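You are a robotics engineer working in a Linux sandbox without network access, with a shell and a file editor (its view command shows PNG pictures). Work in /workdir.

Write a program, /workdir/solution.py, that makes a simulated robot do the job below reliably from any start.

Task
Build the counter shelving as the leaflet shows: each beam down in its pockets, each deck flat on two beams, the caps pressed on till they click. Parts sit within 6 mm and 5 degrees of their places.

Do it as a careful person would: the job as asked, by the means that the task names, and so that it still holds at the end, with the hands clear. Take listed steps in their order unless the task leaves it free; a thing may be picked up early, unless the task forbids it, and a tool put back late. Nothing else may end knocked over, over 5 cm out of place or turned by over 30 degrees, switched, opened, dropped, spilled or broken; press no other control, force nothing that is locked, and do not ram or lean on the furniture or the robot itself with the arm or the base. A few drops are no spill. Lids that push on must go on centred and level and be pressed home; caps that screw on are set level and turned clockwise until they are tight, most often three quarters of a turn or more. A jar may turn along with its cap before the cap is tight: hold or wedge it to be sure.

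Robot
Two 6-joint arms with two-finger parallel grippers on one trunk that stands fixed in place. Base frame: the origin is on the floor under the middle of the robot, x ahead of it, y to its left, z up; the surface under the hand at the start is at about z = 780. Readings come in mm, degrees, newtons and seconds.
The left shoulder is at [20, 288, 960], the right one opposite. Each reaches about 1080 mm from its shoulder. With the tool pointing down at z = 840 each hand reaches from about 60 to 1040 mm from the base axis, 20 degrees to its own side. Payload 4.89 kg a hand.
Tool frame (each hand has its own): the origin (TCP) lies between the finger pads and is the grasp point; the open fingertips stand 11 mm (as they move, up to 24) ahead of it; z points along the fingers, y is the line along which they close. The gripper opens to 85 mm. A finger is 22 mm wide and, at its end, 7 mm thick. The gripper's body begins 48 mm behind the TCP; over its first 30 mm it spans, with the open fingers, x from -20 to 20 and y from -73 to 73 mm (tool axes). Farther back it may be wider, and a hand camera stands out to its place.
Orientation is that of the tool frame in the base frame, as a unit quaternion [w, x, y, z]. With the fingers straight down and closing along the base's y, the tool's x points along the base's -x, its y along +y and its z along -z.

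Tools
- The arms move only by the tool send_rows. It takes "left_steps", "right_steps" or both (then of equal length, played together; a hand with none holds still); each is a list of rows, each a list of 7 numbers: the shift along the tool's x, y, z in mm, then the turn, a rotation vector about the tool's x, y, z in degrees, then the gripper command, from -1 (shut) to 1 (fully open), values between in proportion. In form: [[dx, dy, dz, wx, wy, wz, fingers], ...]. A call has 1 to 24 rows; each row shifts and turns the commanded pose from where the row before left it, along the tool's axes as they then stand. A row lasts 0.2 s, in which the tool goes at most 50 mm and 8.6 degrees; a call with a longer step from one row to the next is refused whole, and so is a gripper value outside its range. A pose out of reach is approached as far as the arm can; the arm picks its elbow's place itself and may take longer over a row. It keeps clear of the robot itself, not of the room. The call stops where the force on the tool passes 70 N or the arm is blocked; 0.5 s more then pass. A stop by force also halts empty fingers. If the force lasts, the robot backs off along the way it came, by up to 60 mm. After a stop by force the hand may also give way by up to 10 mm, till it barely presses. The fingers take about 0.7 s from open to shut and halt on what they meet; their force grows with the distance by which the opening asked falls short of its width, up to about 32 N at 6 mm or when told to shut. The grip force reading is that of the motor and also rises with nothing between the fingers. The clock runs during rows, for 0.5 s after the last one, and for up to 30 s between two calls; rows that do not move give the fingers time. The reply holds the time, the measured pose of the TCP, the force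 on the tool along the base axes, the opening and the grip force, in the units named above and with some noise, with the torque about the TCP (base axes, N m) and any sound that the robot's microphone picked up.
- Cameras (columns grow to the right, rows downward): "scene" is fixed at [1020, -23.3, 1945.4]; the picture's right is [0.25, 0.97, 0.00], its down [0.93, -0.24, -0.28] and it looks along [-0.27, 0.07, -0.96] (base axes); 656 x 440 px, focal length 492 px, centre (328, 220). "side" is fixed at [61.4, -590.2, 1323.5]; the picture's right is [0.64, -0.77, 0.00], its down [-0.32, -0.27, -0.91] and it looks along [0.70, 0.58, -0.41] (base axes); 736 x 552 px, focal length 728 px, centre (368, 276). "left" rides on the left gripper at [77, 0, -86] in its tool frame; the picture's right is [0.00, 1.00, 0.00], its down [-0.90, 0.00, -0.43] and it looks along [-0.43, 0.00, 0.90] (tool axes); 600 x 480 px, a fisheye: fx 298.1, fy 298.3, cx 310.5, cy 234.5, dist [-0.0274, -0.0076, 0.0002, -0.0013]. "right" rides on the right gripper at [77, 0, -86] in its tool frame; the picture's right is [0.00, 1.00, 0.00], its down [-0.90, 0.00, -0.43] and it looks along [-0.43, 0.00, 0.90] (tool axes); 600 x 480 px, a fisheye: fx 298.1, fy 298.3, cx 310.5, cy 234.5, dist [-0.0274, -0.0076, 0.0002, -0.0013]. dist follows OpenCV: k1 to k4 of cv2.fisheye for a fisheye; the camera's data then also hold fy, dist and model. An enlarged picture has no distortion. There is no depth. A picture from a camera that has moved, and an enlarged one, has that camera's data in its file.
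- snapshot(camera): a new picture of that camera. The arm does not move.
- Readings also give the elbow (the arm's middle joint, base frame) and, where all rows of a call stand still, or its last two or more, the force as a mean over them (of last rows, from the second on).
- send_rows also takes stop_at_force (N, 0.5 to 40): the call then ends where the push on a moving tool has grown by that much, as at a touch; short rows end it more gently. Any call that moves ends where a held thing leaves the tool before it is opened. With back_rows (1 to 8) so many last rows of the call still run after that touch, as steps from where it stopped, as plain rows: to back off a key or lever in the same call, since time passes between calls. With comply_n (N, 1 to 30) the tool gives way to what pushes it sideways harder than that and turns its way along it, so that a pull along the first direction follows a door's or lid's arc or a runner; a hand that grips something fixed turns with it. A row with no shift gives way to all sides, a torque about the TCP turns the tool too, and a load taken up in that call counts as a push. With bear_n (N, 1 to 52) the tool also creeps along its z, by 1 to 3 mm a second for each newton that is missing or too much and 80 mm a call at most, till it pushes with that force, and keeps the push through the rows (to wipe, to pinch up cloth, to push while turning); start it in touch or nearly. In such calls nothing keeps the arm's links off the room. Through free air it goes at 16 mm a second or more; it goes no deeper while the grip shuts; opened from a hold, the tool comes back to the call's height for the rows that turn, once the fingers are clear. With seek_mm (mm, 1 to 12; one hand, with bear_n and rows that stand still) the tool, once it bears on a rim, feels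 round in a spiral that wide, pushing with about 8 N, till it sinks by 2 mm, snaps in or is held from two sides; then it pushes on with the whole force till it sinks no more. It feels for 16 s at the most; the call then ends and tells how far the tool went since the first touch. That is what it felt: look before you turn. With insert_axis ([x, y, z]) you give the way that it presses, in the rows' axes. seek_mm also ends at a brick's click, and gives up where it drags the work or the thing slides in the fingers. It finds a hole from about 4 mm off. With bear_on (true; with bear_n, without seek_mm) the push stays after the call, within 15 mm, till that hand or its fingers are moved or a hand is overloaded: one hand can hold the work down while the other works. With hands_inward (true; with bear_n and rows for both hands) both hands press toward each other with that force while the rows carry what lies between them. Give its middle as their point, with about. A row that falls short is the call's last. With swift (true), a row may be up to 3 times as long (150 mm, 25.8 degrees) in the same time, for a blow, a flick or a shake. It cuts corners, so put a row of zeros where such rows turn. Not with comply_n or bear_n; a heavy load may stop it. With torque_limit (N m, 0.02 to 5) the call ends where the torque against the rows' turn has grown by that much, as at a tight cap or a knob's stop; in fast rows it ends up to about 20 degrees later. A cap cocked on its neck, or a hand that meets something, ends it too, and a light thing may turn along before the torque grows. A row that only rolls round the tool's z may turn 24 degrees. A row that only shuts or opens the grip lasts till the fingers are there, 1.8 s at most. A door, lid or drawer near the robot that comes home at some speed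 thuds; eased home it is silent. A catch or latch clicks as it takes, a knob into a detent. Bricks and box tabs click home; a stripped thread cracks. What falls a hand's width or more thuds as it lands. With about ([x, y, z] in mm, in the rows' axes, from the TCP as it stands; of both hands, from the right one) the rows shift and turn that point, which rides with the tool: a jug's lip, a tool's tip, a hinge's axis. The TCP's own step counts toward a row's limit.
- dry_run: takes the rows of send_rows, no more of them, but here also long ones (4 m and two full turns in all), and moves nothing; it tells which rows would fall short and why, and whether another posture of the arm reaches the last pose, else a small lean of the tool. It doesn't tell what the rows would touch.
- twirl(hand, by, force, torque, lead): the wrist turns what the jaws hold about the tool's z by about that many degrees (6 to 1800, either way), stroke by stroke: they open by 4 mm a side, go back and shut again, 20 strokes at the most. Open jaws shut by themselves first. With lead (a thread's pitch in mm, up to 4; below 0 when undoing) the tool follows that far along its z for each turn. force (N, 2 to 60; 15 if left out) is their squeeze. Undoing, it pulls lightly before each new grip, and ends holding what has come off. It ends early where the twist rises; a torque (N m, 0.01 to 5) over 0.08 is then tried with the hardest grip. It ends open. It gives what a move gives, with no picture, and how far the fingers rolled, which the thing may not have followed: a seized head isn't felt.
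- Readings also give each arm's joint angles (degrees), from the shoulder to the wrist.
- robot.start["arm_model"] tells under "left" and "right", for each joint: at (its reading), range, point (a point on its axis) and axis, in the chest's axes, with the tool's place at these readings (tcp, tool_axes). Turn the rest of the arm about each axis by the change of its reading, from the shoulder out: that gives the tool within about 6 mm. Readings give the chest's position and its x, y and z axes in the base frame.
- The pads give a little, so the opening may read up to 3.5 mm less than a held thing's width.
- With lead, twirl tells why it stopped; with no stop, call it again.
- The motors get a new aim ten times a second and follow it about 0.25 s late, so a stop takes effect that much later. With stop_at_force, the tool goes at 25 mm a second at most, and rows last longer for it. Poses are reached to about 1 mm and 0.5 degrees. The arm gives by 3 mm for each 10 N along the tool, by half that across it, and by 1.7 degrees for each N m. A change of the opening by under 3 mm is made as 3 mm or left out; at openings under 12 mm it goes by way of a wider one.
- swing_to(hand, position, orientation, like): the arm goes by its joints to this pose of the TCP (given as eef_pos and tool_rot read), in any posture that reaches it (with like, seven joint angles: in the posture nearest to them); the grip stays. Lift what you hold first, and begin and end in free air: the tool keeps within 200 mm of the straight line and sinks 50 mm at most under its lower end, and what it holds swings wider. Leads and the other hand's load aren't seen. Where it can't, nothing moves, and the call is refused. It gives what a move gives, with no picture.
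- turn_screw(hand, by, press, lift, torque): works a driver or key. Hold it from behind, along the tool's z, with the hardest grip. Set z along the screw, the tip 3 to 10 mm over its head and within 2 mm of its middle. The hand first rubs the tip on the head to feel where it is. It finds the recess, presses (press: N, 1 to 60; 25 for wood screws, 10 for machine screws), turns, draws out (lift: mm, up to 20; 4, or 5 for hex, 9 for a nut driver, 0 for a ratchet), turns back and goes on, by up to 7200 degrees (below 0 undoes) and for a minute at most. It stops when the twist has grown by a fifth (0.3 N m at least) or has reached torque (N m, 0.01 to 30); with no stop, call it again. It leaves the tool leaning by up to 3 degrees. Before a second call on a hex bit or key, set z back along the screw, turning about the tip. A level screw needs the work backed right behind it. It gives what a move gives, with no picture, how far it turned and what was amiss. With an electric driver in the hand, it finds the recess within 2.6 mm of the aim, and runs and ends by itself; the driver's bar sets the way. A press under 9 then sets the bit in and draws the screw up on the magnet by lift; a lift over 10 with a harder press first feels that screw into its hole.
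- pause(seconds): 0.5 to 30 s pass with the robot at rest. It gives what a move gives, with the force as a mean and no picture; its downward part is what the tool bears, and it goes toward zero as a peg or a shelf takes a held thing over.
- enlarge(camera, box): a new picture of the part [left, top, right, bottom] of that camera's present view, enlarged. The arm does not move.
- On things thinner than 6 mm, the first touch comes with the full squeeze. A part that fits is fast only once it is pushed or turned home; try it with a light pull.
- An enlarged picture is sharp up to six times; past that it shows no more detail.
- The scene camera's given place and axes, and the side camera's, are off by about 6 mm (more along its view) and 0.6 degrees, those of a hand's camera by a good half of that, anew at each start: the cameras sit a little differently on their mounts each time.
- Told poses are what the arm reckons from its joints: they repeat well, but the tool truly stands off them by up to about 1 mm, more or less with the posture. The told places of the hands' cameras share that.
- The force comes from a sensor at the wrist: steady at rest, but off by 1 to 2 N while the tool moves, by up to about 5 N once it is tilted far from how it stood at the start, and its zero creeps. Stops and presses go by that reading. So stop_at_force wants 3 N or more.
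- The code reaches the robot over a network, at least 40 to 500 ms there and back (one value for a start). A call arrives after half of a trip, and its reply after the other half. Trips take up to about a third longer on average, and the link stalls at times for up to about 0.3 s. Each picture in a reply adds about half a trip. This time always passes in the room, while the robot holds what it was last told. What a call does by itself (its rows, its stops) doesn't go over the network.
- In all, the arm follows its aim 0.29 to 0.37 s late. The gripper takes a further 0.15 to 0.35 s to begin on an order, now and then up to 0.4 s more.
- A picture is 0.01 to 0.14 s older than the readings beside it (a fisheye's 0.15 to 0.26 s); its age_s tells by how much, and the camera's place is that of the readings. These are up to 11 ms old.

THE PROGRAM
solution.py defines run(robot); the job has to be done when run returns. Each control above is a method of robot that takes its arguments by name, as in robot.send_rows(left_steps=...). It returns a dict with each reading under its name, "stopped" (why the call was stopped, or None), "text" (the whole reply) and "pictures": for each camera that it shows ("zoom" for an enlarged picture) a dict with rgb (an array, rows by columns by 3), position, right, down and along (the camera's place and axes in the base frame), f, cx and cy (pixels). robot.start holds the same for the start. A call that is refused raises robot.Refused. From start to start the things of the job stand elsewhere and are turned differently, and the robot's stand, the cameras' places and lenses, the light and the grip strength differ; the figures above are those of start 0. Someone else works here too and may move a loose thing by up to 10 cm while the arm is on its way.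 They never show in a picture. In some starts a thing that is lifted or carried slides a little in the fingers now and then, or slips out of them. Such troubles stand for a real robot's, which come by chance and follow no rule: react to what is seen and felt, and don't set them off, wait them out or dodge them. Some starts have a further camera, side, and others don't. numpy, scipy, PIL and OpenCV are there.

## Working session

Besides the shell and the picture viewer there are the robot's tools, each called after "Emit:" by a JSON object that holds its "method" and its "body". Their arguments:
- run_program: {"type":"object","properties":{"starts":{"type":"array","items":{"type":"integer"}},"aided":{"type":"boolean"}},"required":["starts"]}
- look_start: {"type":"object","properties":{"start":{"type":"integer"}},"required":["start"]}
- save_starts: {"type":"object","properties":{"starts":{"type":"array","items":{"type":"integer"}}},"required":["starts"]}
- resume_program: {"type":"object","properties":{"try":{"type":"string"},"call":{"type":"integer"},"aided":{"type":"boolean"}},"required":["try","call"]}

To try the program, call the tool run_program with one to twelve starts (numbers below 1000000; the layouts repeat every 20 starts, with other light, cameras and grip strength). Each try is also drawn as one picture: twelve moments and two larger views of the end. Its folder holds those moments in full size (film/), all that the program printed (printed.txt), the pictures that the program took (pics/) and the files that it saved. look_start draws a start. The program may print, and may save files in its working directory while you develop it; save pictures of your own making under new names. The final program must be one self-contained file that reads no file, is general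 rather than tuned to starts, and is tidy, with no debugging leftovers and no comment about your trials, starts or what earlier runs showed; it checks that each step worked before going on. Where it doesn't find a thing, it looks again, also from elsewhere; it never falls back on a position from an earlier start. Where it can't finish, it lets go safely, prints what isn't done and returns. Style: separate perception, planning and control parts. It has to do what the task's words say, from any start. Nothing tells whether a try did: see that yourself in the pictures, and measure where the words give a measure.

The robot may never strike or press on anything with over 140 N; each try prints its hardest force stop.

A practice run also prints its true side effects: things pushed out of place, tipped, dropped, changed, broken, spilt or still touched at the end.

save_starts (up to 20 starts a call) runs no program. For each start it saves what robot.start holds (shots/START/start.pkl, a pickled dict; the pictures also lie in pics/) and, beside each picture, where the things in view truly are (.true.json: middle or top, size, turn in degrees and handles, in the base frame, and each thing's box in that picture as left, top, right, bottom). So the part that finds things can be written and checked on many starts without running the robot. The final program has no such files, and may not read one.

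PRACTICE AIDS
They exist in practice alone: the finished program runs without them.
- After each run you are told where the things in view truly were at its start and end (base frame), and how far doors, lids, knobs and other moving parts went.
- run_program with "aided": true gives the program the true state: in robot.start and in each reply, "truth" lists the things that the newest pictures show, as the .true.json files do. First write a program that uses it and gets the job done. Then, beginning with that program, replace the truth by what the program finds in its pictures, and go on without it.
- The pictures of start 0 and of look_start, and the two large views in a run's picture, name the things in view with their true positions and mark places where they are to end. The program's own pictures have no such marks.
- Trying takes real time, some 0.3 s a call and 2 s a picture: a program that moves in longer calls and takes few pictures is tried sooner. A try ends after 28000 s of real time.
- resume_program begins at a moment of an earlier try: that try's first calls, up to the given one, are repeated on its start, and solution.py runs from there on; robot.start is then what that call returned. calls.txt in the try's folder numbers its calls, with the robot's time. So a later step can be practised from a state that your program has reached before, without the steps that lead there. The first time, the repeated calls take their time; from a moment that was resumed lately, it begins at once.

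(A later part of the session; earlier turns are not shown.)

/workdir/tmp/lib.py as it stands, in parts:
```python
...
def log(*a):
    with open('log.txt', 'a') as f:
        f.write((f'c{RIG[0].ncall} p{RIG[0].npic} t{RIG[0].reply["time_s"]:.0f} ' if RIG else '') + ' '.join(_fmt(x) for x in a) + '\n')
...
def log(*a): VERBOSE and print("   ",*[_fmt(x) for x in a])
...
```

View /workdir/tmp/m2.png

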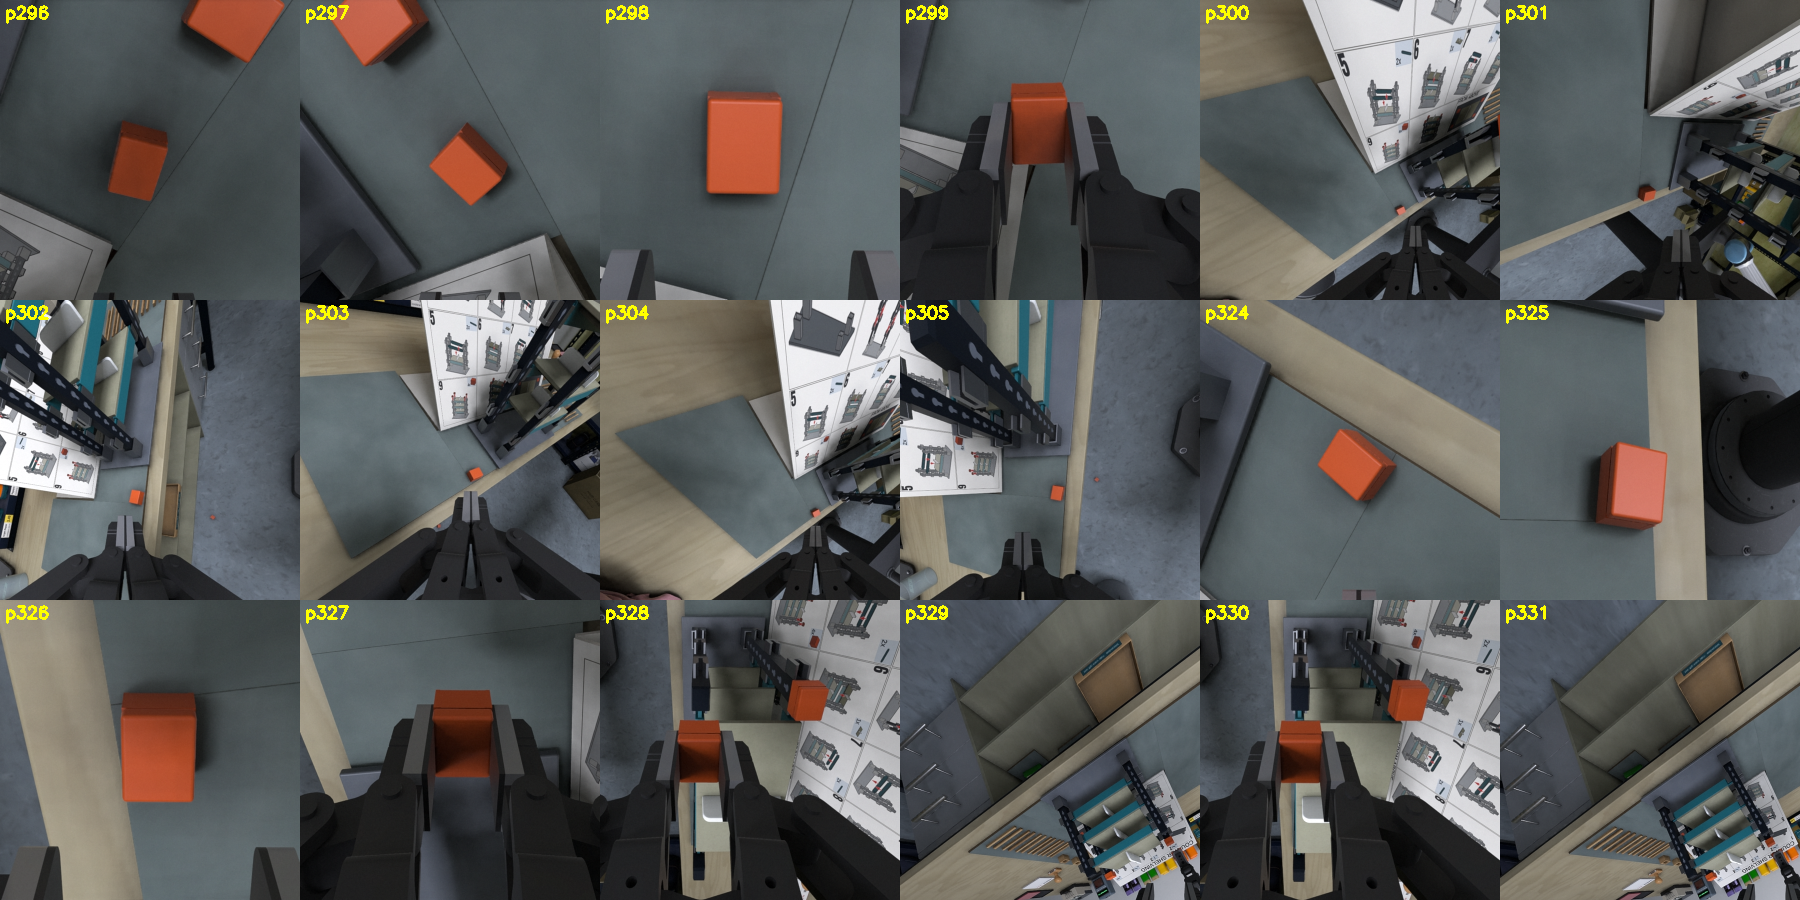

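View /workdir/tmp/m3.png

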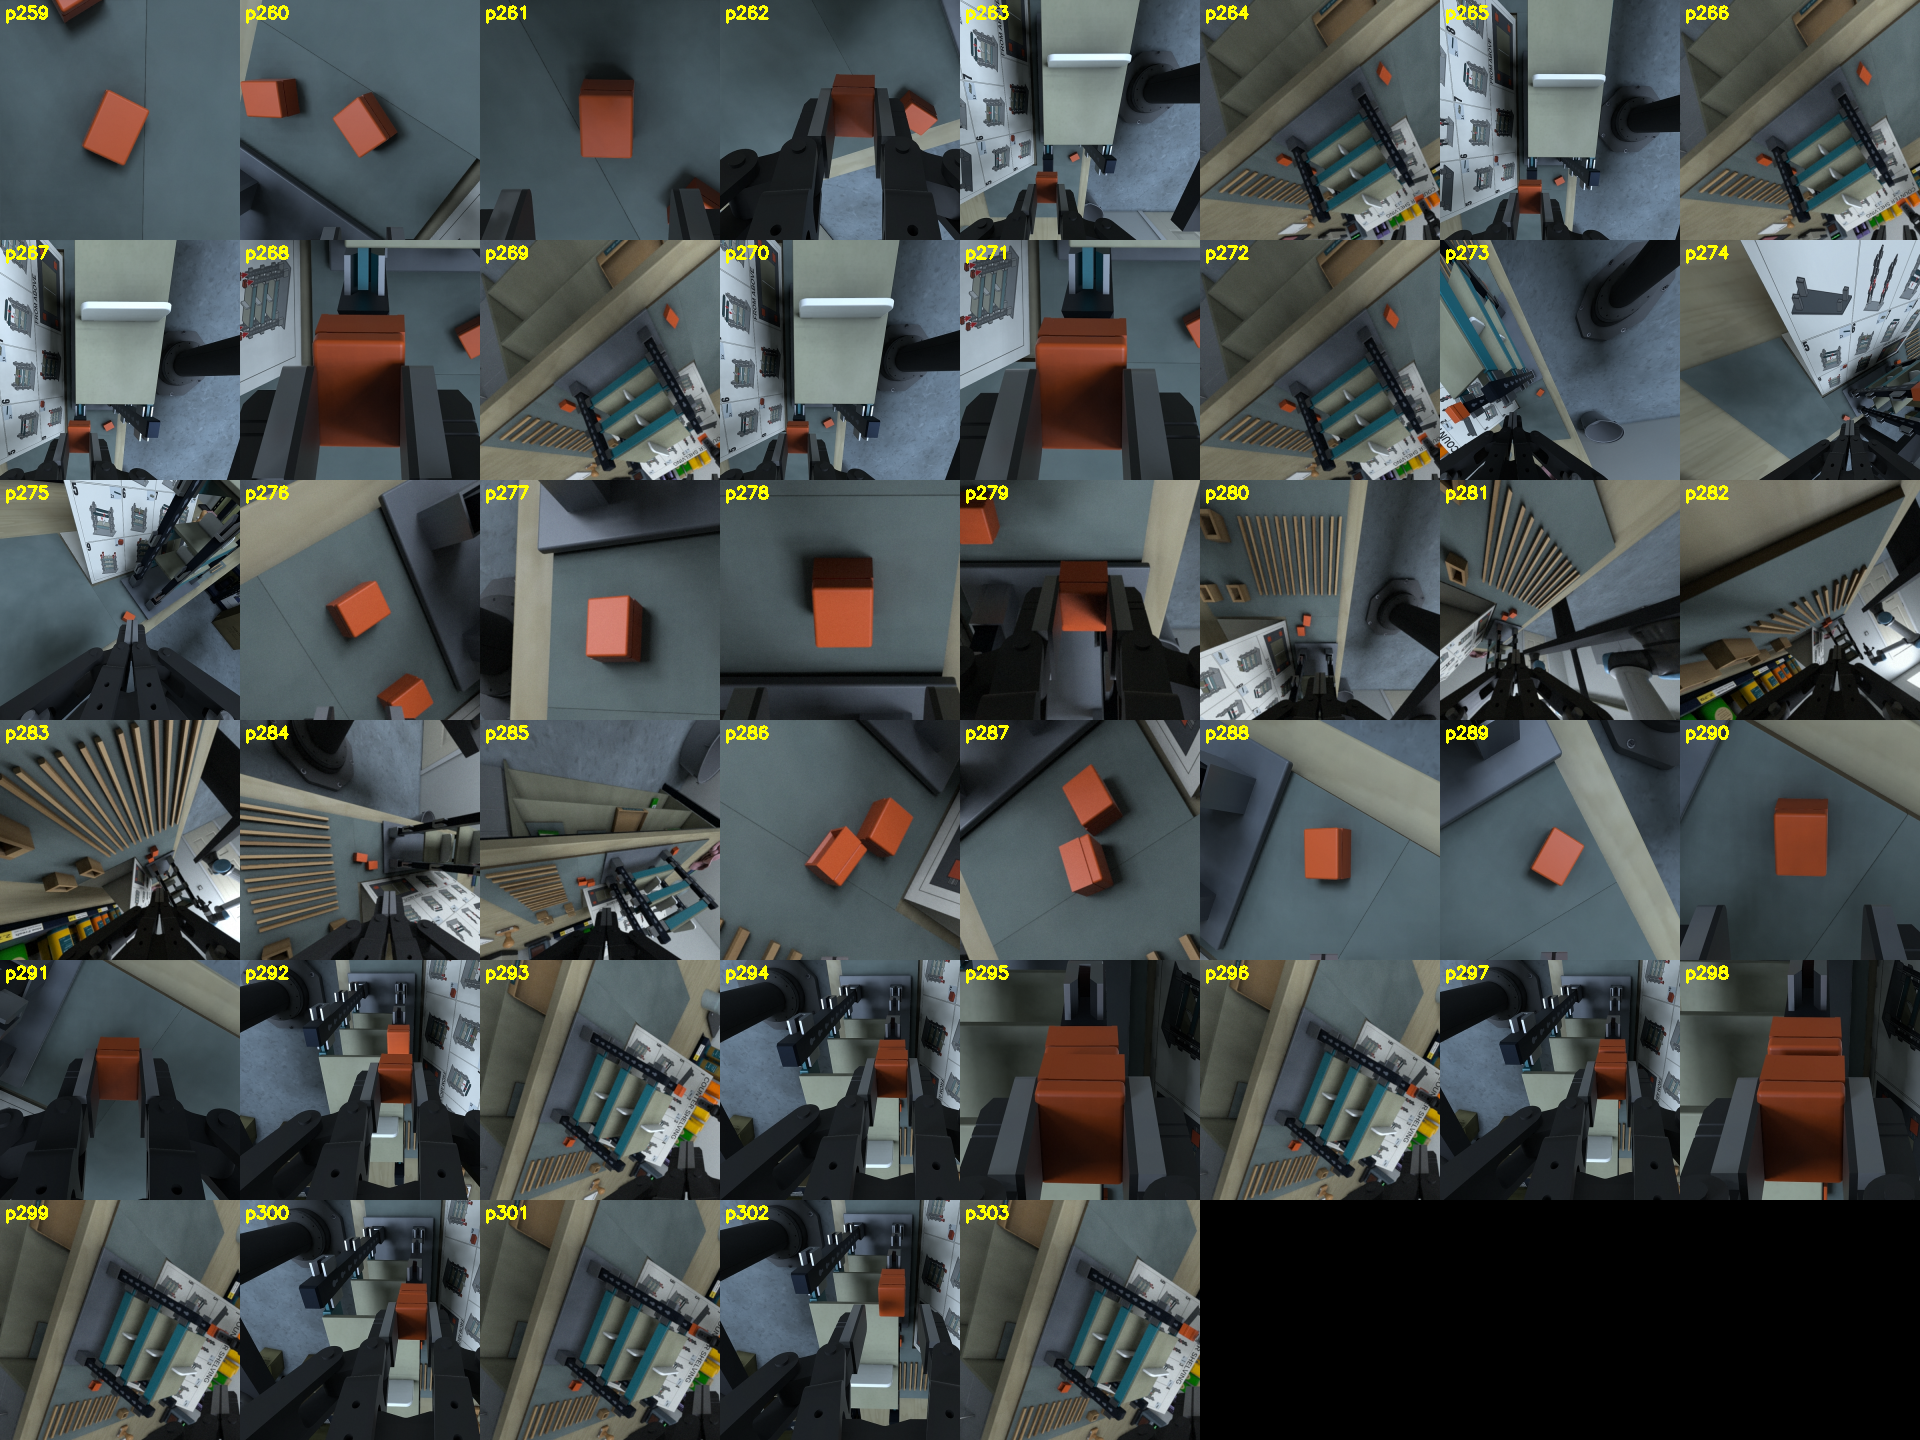

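```bash
cd /workdir; python3 - <<'E'
import glob,re
for f in sorted(glob.glob('runs/0[4-6]*_start*/log.txt')):
    L=open(f).read().splitlines()
    for i,l in enumerate(L):
        if ' LOST ' in l:
            mv=next((x for x in L[i::-1] if ' MOVE ' in x),'')
            kind=mv.split('MOVE')[-1].split()[1] if mv else '?'
            if kind!='cap': continue
            fd=[x.split('found')[1][:70] for x in L[i:i+14] if 'found cap' in x]
            print(f.split('/')[1],l.split('LOST')[1],'from',mv.split('cap')[1][:22],'->',fd[:2])
E
echo; grep -h -A9 "descend" runs/060_start27{6,9}/log.txt | grep -B3 -A3 " press " | cut -c1-210 | head -70
```

```text
041_start135  [636.3 127.6 1087.4] from  [632.6 130.8 795.7 -4 -> [' cap [[[690.8 176.0 802.2] 0.80]]']
046_start180  [714.3 -61.0 1077.9] from  [700.6 -82.0 796.9 -0 -> [' cap [[[734.5 -104.2 800.1] 0.70]]']
060_start276  [718.9 230.6 984.4] from  [728.6 221.9 797.4 -4 -> [' cap [[[767.9 295.6 797.6] 0.84]]']

c673 p248 t1400 inspect cap [685.0 -132.1 797.1] [0.73 0.71 0.71] [[0.60 2.09] [0.60 2.09] [0.70 2.73]]
--
c700 p260 t1443 descend 6 True [-0.16 0.43 1.80] [-0.20 1.10 1.20] [-0.16 0.00 -0.04]
c701 p260 t1444   press 2.50 -0.10 [-0.20 1.00 5.40] []
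c702 p260 t1445   press 5.00 -0.20 [-0.10 1.10 8.40] []
c703 p260 t1447   press 7.50 -0.30 [-0.20 1.10 11.4] []
c704 p260 t1448    reply [heard: snap] [heard]
c704 p260 t1448   press 10.0 -1.50 [-0.20 0.80 15.3] [snap]
c709 p262 t1453 shelving 0.62 92.9 [-0.27 0.11 -0.15 -0.02 -0.02 -0.12]
c709 p262 t1453 shelving 0.73 657.5 [-2.71 -2.39 1.34 -0.01 0.06 -0.56]
c709 p262 t1453   post 1 1 0.77 47.6 [-0.40 -0.65 -0.09]
c709 p262 t1453   post 1 -1 0.62 27.1 [0.45 0.17 -0.26]
--
c740 p276 t1507 descend 6 True [0.46 0.01 1.88] [0.30 -0.50 0.90] [0.03 0.01 0.04]
c741 p276 t1508   press 2.50 -0.20 [0.70 -0.60 6.00] []
c742 p276 t1510   press 5.00 -0.30 [0.30 -0.50 9.10] []
c743 p276 t1511   press 7.50 -0.40 [0.30 -0.80 12.5] []
c744 p276 t1512   press 10.0 -0.50 [0.40 -0.30 18.2] []
c745 p276 t1514   press 12.5 -0.80 [0.40 -0.60 21.8] []
c746 p276 t1515    reply [heard: snap] [heard]
c746 p276 t1515   press 15.0 -1.50 [0.60 0.20 26.4] [snap]
c751 p278 t1521 shelving 0.60 95.8 [0.81 -0.02 0.36 -0.03 -0.06 -0.12]
c751 p278 t1521 shelving 0.71 647.1 [1.60 1.07 0.71 -0.04 -0.15 0.20]
--
c807 p297 t1651 descend 6 True [-0.36 0.07 0.40] [1.40 0.40 0.40] [-0.10 -0.10 0.01]
c808 p297 t1652   press 2.50 -0.30 [1.60 0.60 6.60] []
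c809 p297 t1654   press 5.00 -0.70 [1.30 0.80 12.0] []
c810 p297 t1655    reply [heard: snap] [heard]
c810 p297 t1655   press 7.50 -1.40 [1.70 0.50 14.5] [snap]
c815 p299 t1660 shelving 0.67 222.8 [-0.25 -0.10 -0.46 -0.03 0.05 0.02]
c815 p299 t1660 shelving 0.72 712.6 [1.90 1.75 -0.25 -0.00 -0.12 0.41]
c815 p299 t1660   post 1 1 0.81 117.5 [-0.25 -0.86 0.28]
--
c815 p299 t1660   post -1 1 0.78 173.8 [-0.44 -0.31 -0.04]
--
c841 p308 t1716 descend 6 True [-0.07 -0.33 1.88] [0.30 -0.60 0.90] [0.10 0.03 0.03]
c842 p308 t1717   press 2.50 -0.10 [0.00 -0.90 5.60] []
c843 p308 t1719   press 5.00 -0.20 [0.40 -0.30 8.90] []
c844 p308 t1720   press 7.50 -0.20 [0.00 -0.70 12.2] []
c845 p308 t1721   press 10.0 -0.40 [0.00 -0.50 17.5] []
c846 p308 t1723   press 12.5 -0.40 [0.30 -0.70 21.1] []
c847 p308 t1724    reply [heard: snap] [heard]
c847 p308 t1724   press 15.0 -1.50 [-0.40 0.00 24.7] [snap]
c852 p310 t1729 shelving 0.73 628.0 [-0.05 0.02 0.18 -0.02 0.01 -0.10]
c852 p310 t1729 shelving 0.69 332.4 [1.22 0.25 -0.08 -0.06 -0.12 0.09]
--
--
c634 p228 t1371 inspect cap [633.6 -130.1 797.3] [0.79 0.77 0.76] [[1.70 3.70] [1.70 3.76] [1.70 3.76]]
--
c654 p235 t1409 descend 6 True [0.42 -0.52 1.13] [1.50 0.10 0.30] [0.03 0.24 0.06]
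c655 p235 t1410   press 2.50 -0.20 [1.40 0.30 4.00] []
c656 p235 t1412   press 5.00 -0.20 [1.30 0.00 7.20] []
c657 p235 t1413   press 7.50 -0.30 [1.50 0.30 10.6] []
c658 p235 t1414   press 10.0 -0.40 [1.30 0.20 15.6] []
c659 p235 t1416   press 12.5 -0.50 [1.50 0.30 19.0] []
c660 p235 t1417    reply [heard: snap] [heard]
c660 p235 t1417   press 15.0 -1.50 [0.80 0.20 22.8] [snap]
c665 p237 t1422 shelving 0.58 94.8 [0.02 0.06 0.19 -0.02 -0.03 -0.09]
c665 p237 t1422 shelving 0.68 643.0 [-1.23 0.14 0.59 0.18 -0.01 -0.68]
--
c690 p246 t1474 descend 6 True [-0.05 -0.28 1.62] [0.10 -0.80 0.40] [0.06 -0.04 -0.01]
c691 p246 t1476   press 2.50 -0.20 [0.20 -1.10 4.20] []
c692 p246 t1477   press 5.00 -0.30 [0.20 -0.70 8.50] []
c693 p246 t1478   press 7.50 -0.50 [0.00 -0.90 12.1] []
c694 p246 t1480   press 10.0 -0.70 [-0.20 -0.70 17.4] []
c695 p246 t1481   press 12.5 -0.80 [-0.30 -1.00 21.5] []
c696 p246 t1482    reply [heard: snap] [heard]
c696 p246 t1482   press 15.0 -1.70 [0.10 -0.40 23.3] [snap]
c701 p248 t1487 shelving 0.66 119.0 [-0.16 0.35 0.08 0.03 -0.01 0.09]
c701 p248 t1487 shelving 0.67 611.5 [-1.90 0.39 -0.62 0.03 0.05 0.05]
```

```bash
cd /workdir; cat src/g_paths.py; cat src/i_views.py
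```

```text
# ---------------------------------------------------------------- planning: free space and paths

# The robot holds an arm back well before its elbow comes near the other arm.
LIMB_BERTH = (0, 0, 0, 40)
RIM = np.array([(20 * math.cos(turn), 20 * math.sin(turn)) for turn in np.radians(range(0, 360, 45))])


def strung(a, b, radius, count):
    return np.column_stack([np.linspace(a, b, count), np.full(count, radius)])


def link_spheres(joints):
    """Spheres round the upper arm and forearm, and round the wrist."""
    base, elbow, wrist, flange, n, k = joints
    limbs = [strung(base + 138 * n, elbow + 138 * n, 58, 8), strung(elbow, elbow + 138 * n, 60, 3),
             strung(elbow + 7 * n, wrist + 7 * n, 44, 9)]
    hub = flange - 100 * k
    return np.vstack(limbs), np.vstack([strung(wrist - 14 * n, hub, 43, 5), strung(hub - 12 * k, flange + 8 * k, 42, 4)])


def link_hulls(joints, along):
    """Spheres that cover what stands out beyond those: the forearm's flanks and the rims of the wrist's three housings."""
    _, elbow, wrist, flange, n, k = joints
    flanks = [strung(elbow + side * n, wrist + side * n, np.linspace(56, 42, 11), 11) for side in (-14, 26)]
    rims = [centre - 41 * axis + RIM @ [radial, np.cross(axis, radial)]
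            for centre, axis, radial in ((wrist + 7 * n, n, k), (flange - 100 * k, k, n), (flange, along, k))]
    return np.vstack(flanks), np.column_stack([np.vstack(rims), np.full(3 * len(RIM), 22.0)])


class Space:
    """The room that one arm has among things and the other arm, with a load in its hand or without."""

    def __init__(self, kinematics, solids, other_arm, opening, load=None):
        self.kinematics, self.solids, self.other_arm = kinematics, solids, other_arm
        self.posture, self.hand = kinematics.posture, hand_spheres(max(round(opening), 0))
        self.load = None if load is None else load.spheres()

    def hand_room(self, T, enough=30.0):
        return self.solids.clearance(moved(T, self.hand), enough)

    def load_room(self, T, enough=30.0):
        return enough if self.load is None else self.solids.clearance(moved(T, self.load), enough)

    def arm_room(self, q, enough=30.0):
        """Clearance of the links from things, and of the whole arm from the robot."""
        T, joints = self.kinematics.chain(q)
        limbs, wrist = link_spheres(joints)
        flanks, rims = link_hulls(joints, T[:3, 2])
        room = min(self.solids.clearance(np.vstack(part), enough + 5) for part in ([limbs[8:11], flanks], [wrist, rims])) - 5
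        front = moved(T, self.hand[::3] if self.load is None else np.vstack([self.hand[::3], self.load[::3]]))
        room = min(room, sphere_gap(front, limbs) - 5)
        return min(room, sphere_gap(np.vstack([front, limbs + LIMB_BERTH, wrist]), self.other_arm) - 8)

    def room(self, q, enough=30.0):
        T = self.kinematics.forward(q)
        return min(self.hand_room(T, enough), self.load_room(T, enough), self.arm_room(q, enough))

    def line(self, A, B, step=8.0):
        """Postures along a straight move of the tool, or None if the arm can't follow it."""
        distance, angle = gap(A, B)
        postures = []
        for t in np.linspace(0, 1, 2 + int(max(distance, 4 * angle) / step)):
            q = self.posture(blend(A, B, t))
            if q is None or postures and np.abs(q - postures[-1]).max() > 25:
                return None
            postures.append(q)
        return postures

    def exit(self, T, need=14.0):
        """The pose to which a short straight move leads from a tight place into the most room, up to need."""
        q = self.posture(T)
        best, most = T, need if q is None else self.room(q)
        least = min(most, 2.0) - 1
        back, home = -T[:3, 2], unit((self.kinematics.base * self.kinematics.flip - T[:3, 3]) * (1, 1, 0))
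        for way in (back, Z, unit(back + Z), unit(back * (1, 1, 0) + 0.2 * Z), unit(home + Z), home, Y, -Y):
            for far in np.arange(6, 150, 6.0) if most < need else ():
                q = self.posture(shifted(T, far * way))
                room = least - 1 if q is None else self.room(q)
                if room > most + 1:
                    best, most = shifted(T, far * way), room
                if room < least or most >= need:
                    break
        return best

    def free(self, a, b, need):
        """Whether the joints can go straight from a to b; steps as far as the clearance allows."""
        length = max(sweep(a, b), 1e-6)
        done = 0.0
        while done < length:
            room = self.room(a + (b - a) * done / length, 60.0)
            if room < need:
                return False
            done += max(room - need / 2, 5.0) * 1.3
        return True

    def path(self, start, goal, need=12.0):
        """Postures that lead from start to goal, or None."""
        need = max(min(need, self.room(start) - 1, self.room(goal) - 1), -1.0)
        if self.free(start, goal, need):
            return [start, goal]
        for height in (60, 130, 220):
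            points = [start, self.raised(start, height), self.raised(goal, height), goal]
            if all(self.free(a, b, need) for a, b in zip(points, points[1:])):
                return self.shortened(points, need)
        points = self.explore(start, goal, need)
        return points and self.shortened(points, need)

    def raised(self, q, height):
        T = self.kinematics.forward(q)
        inward = unit((self.kinematics.base * self.kinematics.flip - T[:3, 3]) * (1, 1, 0))
        options = (self.posture(shifted(T, height * Z + back * inward)) for back in (0, 40, 100, 180))
        return next((p for p in options if p is not None and p[2] > 20), q)

    def explore(self, start, goal, need, rounds=700):
        """Grows a tree from each end until they meet."""
        trees, rng = [([start], [-1]), ([goal], [-1])], np.random.default_rng(0)
        low = np.maximum(np.minimum(start, goal) - (30, 35, 35, 50, 45, 60), self.kinematics.LOW)
        high = np.minimum(np.maximum(start, goal) + (30, 15, 45, 50, 45, 60), self.kinematics.HIGH)
        low[4] = max(low[4], 16)

        def grow(tree, target, reach):
            nodes, parents = tree
            nearest = int(np.argmin(sweep(np.array(nodes), target)))
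            q = nodes[nearest] + (target - nodes[nearest]) * min(1, reach / max(sweep(nodes[nearest], target), 1e-6))
            if self.room(q) < need or not self.free(nodes[nearest], q, need):
                return False
            nodes.append(q)
            parents.append(nearest)
            return True

        def branch(tree):
            chain, i = [], len(tree[0]) - 1
            while i >= 0:
                chain.append(tree[0][i])
                i = tree[1][i]
            return chain

        for turn in range(rounds):
            one, other = trees[turn % 2], trees[1 - turn % 2]
            if grow(one, rng.uniform(low, high), rng.choice((40, 150))) and grow(other, one[0][-1], 1e6):
                return branch(trees[0])[::-1] + branch(trees[1])[1:]
        return None

    def shortened(self, points, need):
        for _ in range(2):
            points = [p for a, b in zip(points, points[1:]) for p in (a, (a + b) / 2)] + points[-1:]
            kept, i = [points[0]], 0
            while i < len(points) - 1:
                i = next(j for j in range(len(points) - 1, i, -1) if j == i + 1 or self.free(points[i], points[j], need))
                kept.append(points[i])
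            points = kept[::-1]
        return points


def sweep(a, b):
    """About how far (mm) the hand and its load move between two postures."""
    d = np.radians(b - a)
    pitch = d[..., 1] + d[..., 2] - d[..., 3]
    return np.sqrt((850 * d[..., 0]) ** 2 + (430 * d[..., 1]) ** 2 + (400 * (d[..., 1] + d[..., 2])) ** 2
                   + (330 * pitch) ** 2 + (300 * d[..., 4]) ** 2 + (160 * d[..., 5]) ** 2)


def sphere_gap(a, b):
    return float((spatial.distance.cdist(a[:, :3], b[:, :3]) - a[:, 3:] - b[:, 3]).min())


# ---------------------------------------------------------------- planning: viewpoints

# For the left hand, mirrored for the right: the eye, the place on the bench that it looks at, and its roll.
OVERVIEW = [((640, -40, 1180), (790, 240), 45), ((660, 110, 1170), (790, 100), 0), ((690, 420, 1170), (820, 380), -5),
            ((760, 660, 1140), (830, 350), -60), ((870, 540, 1150), (990, 210), -65), ((780, 280, 1200), (970, 260), 0),
            ((760, 440, 1190), (900, 650), 50), ((680, 630, 1170), (830, 670), 0)]
OVERVIEW_CROP, BENCH_MIDDLE = [130, 5, 490, 355], 75.0
WATCHED = {POST: [(s * 11, t * 8, z) for s in (-1, 1) for t in (-1, 1) for z in (-128, -60, 0)],
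           BEAM: [(x, 0, z) for x in both(40, 75, 92) for z in (-11, 11)],
           DECK: [(x, y, 4) for x in both(0, 80) for y in both(44)], CAP: padded((0, 0, -4), 12)}
VIEW_DISTANCE = {"post": 230.0, "beam": 200.0, "deck": 210.0, "cap": 170.0}


def camera_aim(eye, target, right):
    """The tool pose that puts the hand's camera at eye, with the target clear of the fingers and the picture's right as given."""
    z = unit(np.subtract(target, eye))
    y = unit(np.cross(z, right))
    return pose(eye, np.column_stack([np.cross(y, z), y, z]) @ rot(X, -13)) @ inv(CAMERA_MOUNT)


def overview_postures(space, side):
    s = 1 if side == "left" else -1
    for (x, y, z), (target_x, target_y), roll in OVERVIEW:
        T = camera_aim((x, BENCH_MIDDLE + s * y, z), (target_x, BENCH_MIDDLE + s * target_y, TABLE_Z + 10), rot(Z, s * roll) @ Y)
        postures = (space.posture(shifted(T, back * unit((-1, 0.3 * s, 0)))) for back in (0, 30, 60, 100))
        yield from itertools.islice((q for q in postures if q is not None and q[2] > 20 and space.room(q) > 8), 1)


def new_side(eyes, subject):
    """Rates ways of looking: from above, and apart from the earlier ones. A long subject is to be seen round its length."""
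    length = subject.T[:3, :3] @ LENGTHS.get(subject.shape, 0 * Z) if subject else 0 * Z
    across = np.eye(3) - 0.8 * np.outer(length, length)

    def rating(way, target):
        if any(angle_between(way, eye - target) < 6 for eye in eyes):
            return math.inf
        likeness = sum(max(32 - angle_between(across @ way, across @ (eye - target)), 0) for eye in eyes)
        return 0.3 * max(angle_between(way, Z) - 30, 0) + 1.2 * likeness
    return rating


def along_level(axis):
    """Rates ways of looking: along a level axis from either end, and from a little above."""
    return lambda way, target: 0.4 * min(angle_between(way, sign * axis + 0.45 * Z) for sign in (1, -1))


def viewpoints(space, start, points, hiders, distance, rating):
    """Yields the postures from which the hand's camera sees most of the points, best first, with their costs."""
    target, options = points.mean(0), []
    for height, far in itertools.product((82, 65, 48, 32, 20, 12, 7), (0, 70, 150)):
        for way in (rot(Z, bearing) @ rot(Y, -height) @ X for bearing in range(0, 360, 30 if height > 25 else 10)):
            eye = target + (distance + far) * way
            seen = 1 - hiders.hide(eye, points).mean()
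            cost = 100 * (1 - seen) + 0.12 * far + rating(way, target)
            if seen > 0.1 and cost < math.inf:
                options.append((cost, tuple(eye), ()))
    heapq.heapify(options)
    while options:
        cost, eye, q = heapq.heappop(options)
        if q and space.room(np.array(q)) > 14:
            yield cost, np.array(q)
        for roll in () if q else range(0, 360, 30):
            q = space.posture(camera_aim(eye, target, rot(unit(target - eye), roll) @ np.cross(target - eye, Z)))
            if q is not None:
                heapq.heappush(options, (cost + 0.02 * sweep(start, q) + comfort_cost(q, space.kinematics), eye, tuple(q)))


def hidden_places(scene, views):
    """Spots on the bench, in the lee of the stand or the shelving, that fewer than two of the views show."""
    middle = scene.tray.at[1]
    spots = sheet((scene.tray.at[0] + BENCH_EDGE, FARTHEST - 40), (middle - 700, middle + 700), 35) + (TABLE_Z + 16) * Z
    hiders = Solids(list(filter(None, [scene.stand, *scene.shelving()])))
    spots = spots[hiders.gaps(np.column_stack([spots, np.zeros(len(spots))])) > 6]
    shown = sum((view.contains(view.project(spots)[0]) & ~hiders.hide(view.eye, spots) for view in views), np.zeros(len(spots)))
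    return spots[shown < 2]
```

```bash
cd /workdir; ls; wc -l src/*.py solution.py
```

```text
__pycache__
pics
runs
shots
solution.py
src
start0
tmp
    73 src/a_geometry.py
    66 src/b_kinematics.py
   358 src/c_shapes.py
   114 src/d_camera.py
   186 src/e_fit.py
   411 src/f_find.py
   166 src/g_paths.py
   463 src/h_plans.py
   345 src/h_shifts.py
    77 src/i_views.py
   216 src/k_arm.py
   325 src/m_watch.py
   323 src/n_handle.py
   198 src/p_job.py
  3292 solution.py
  6613 total
```

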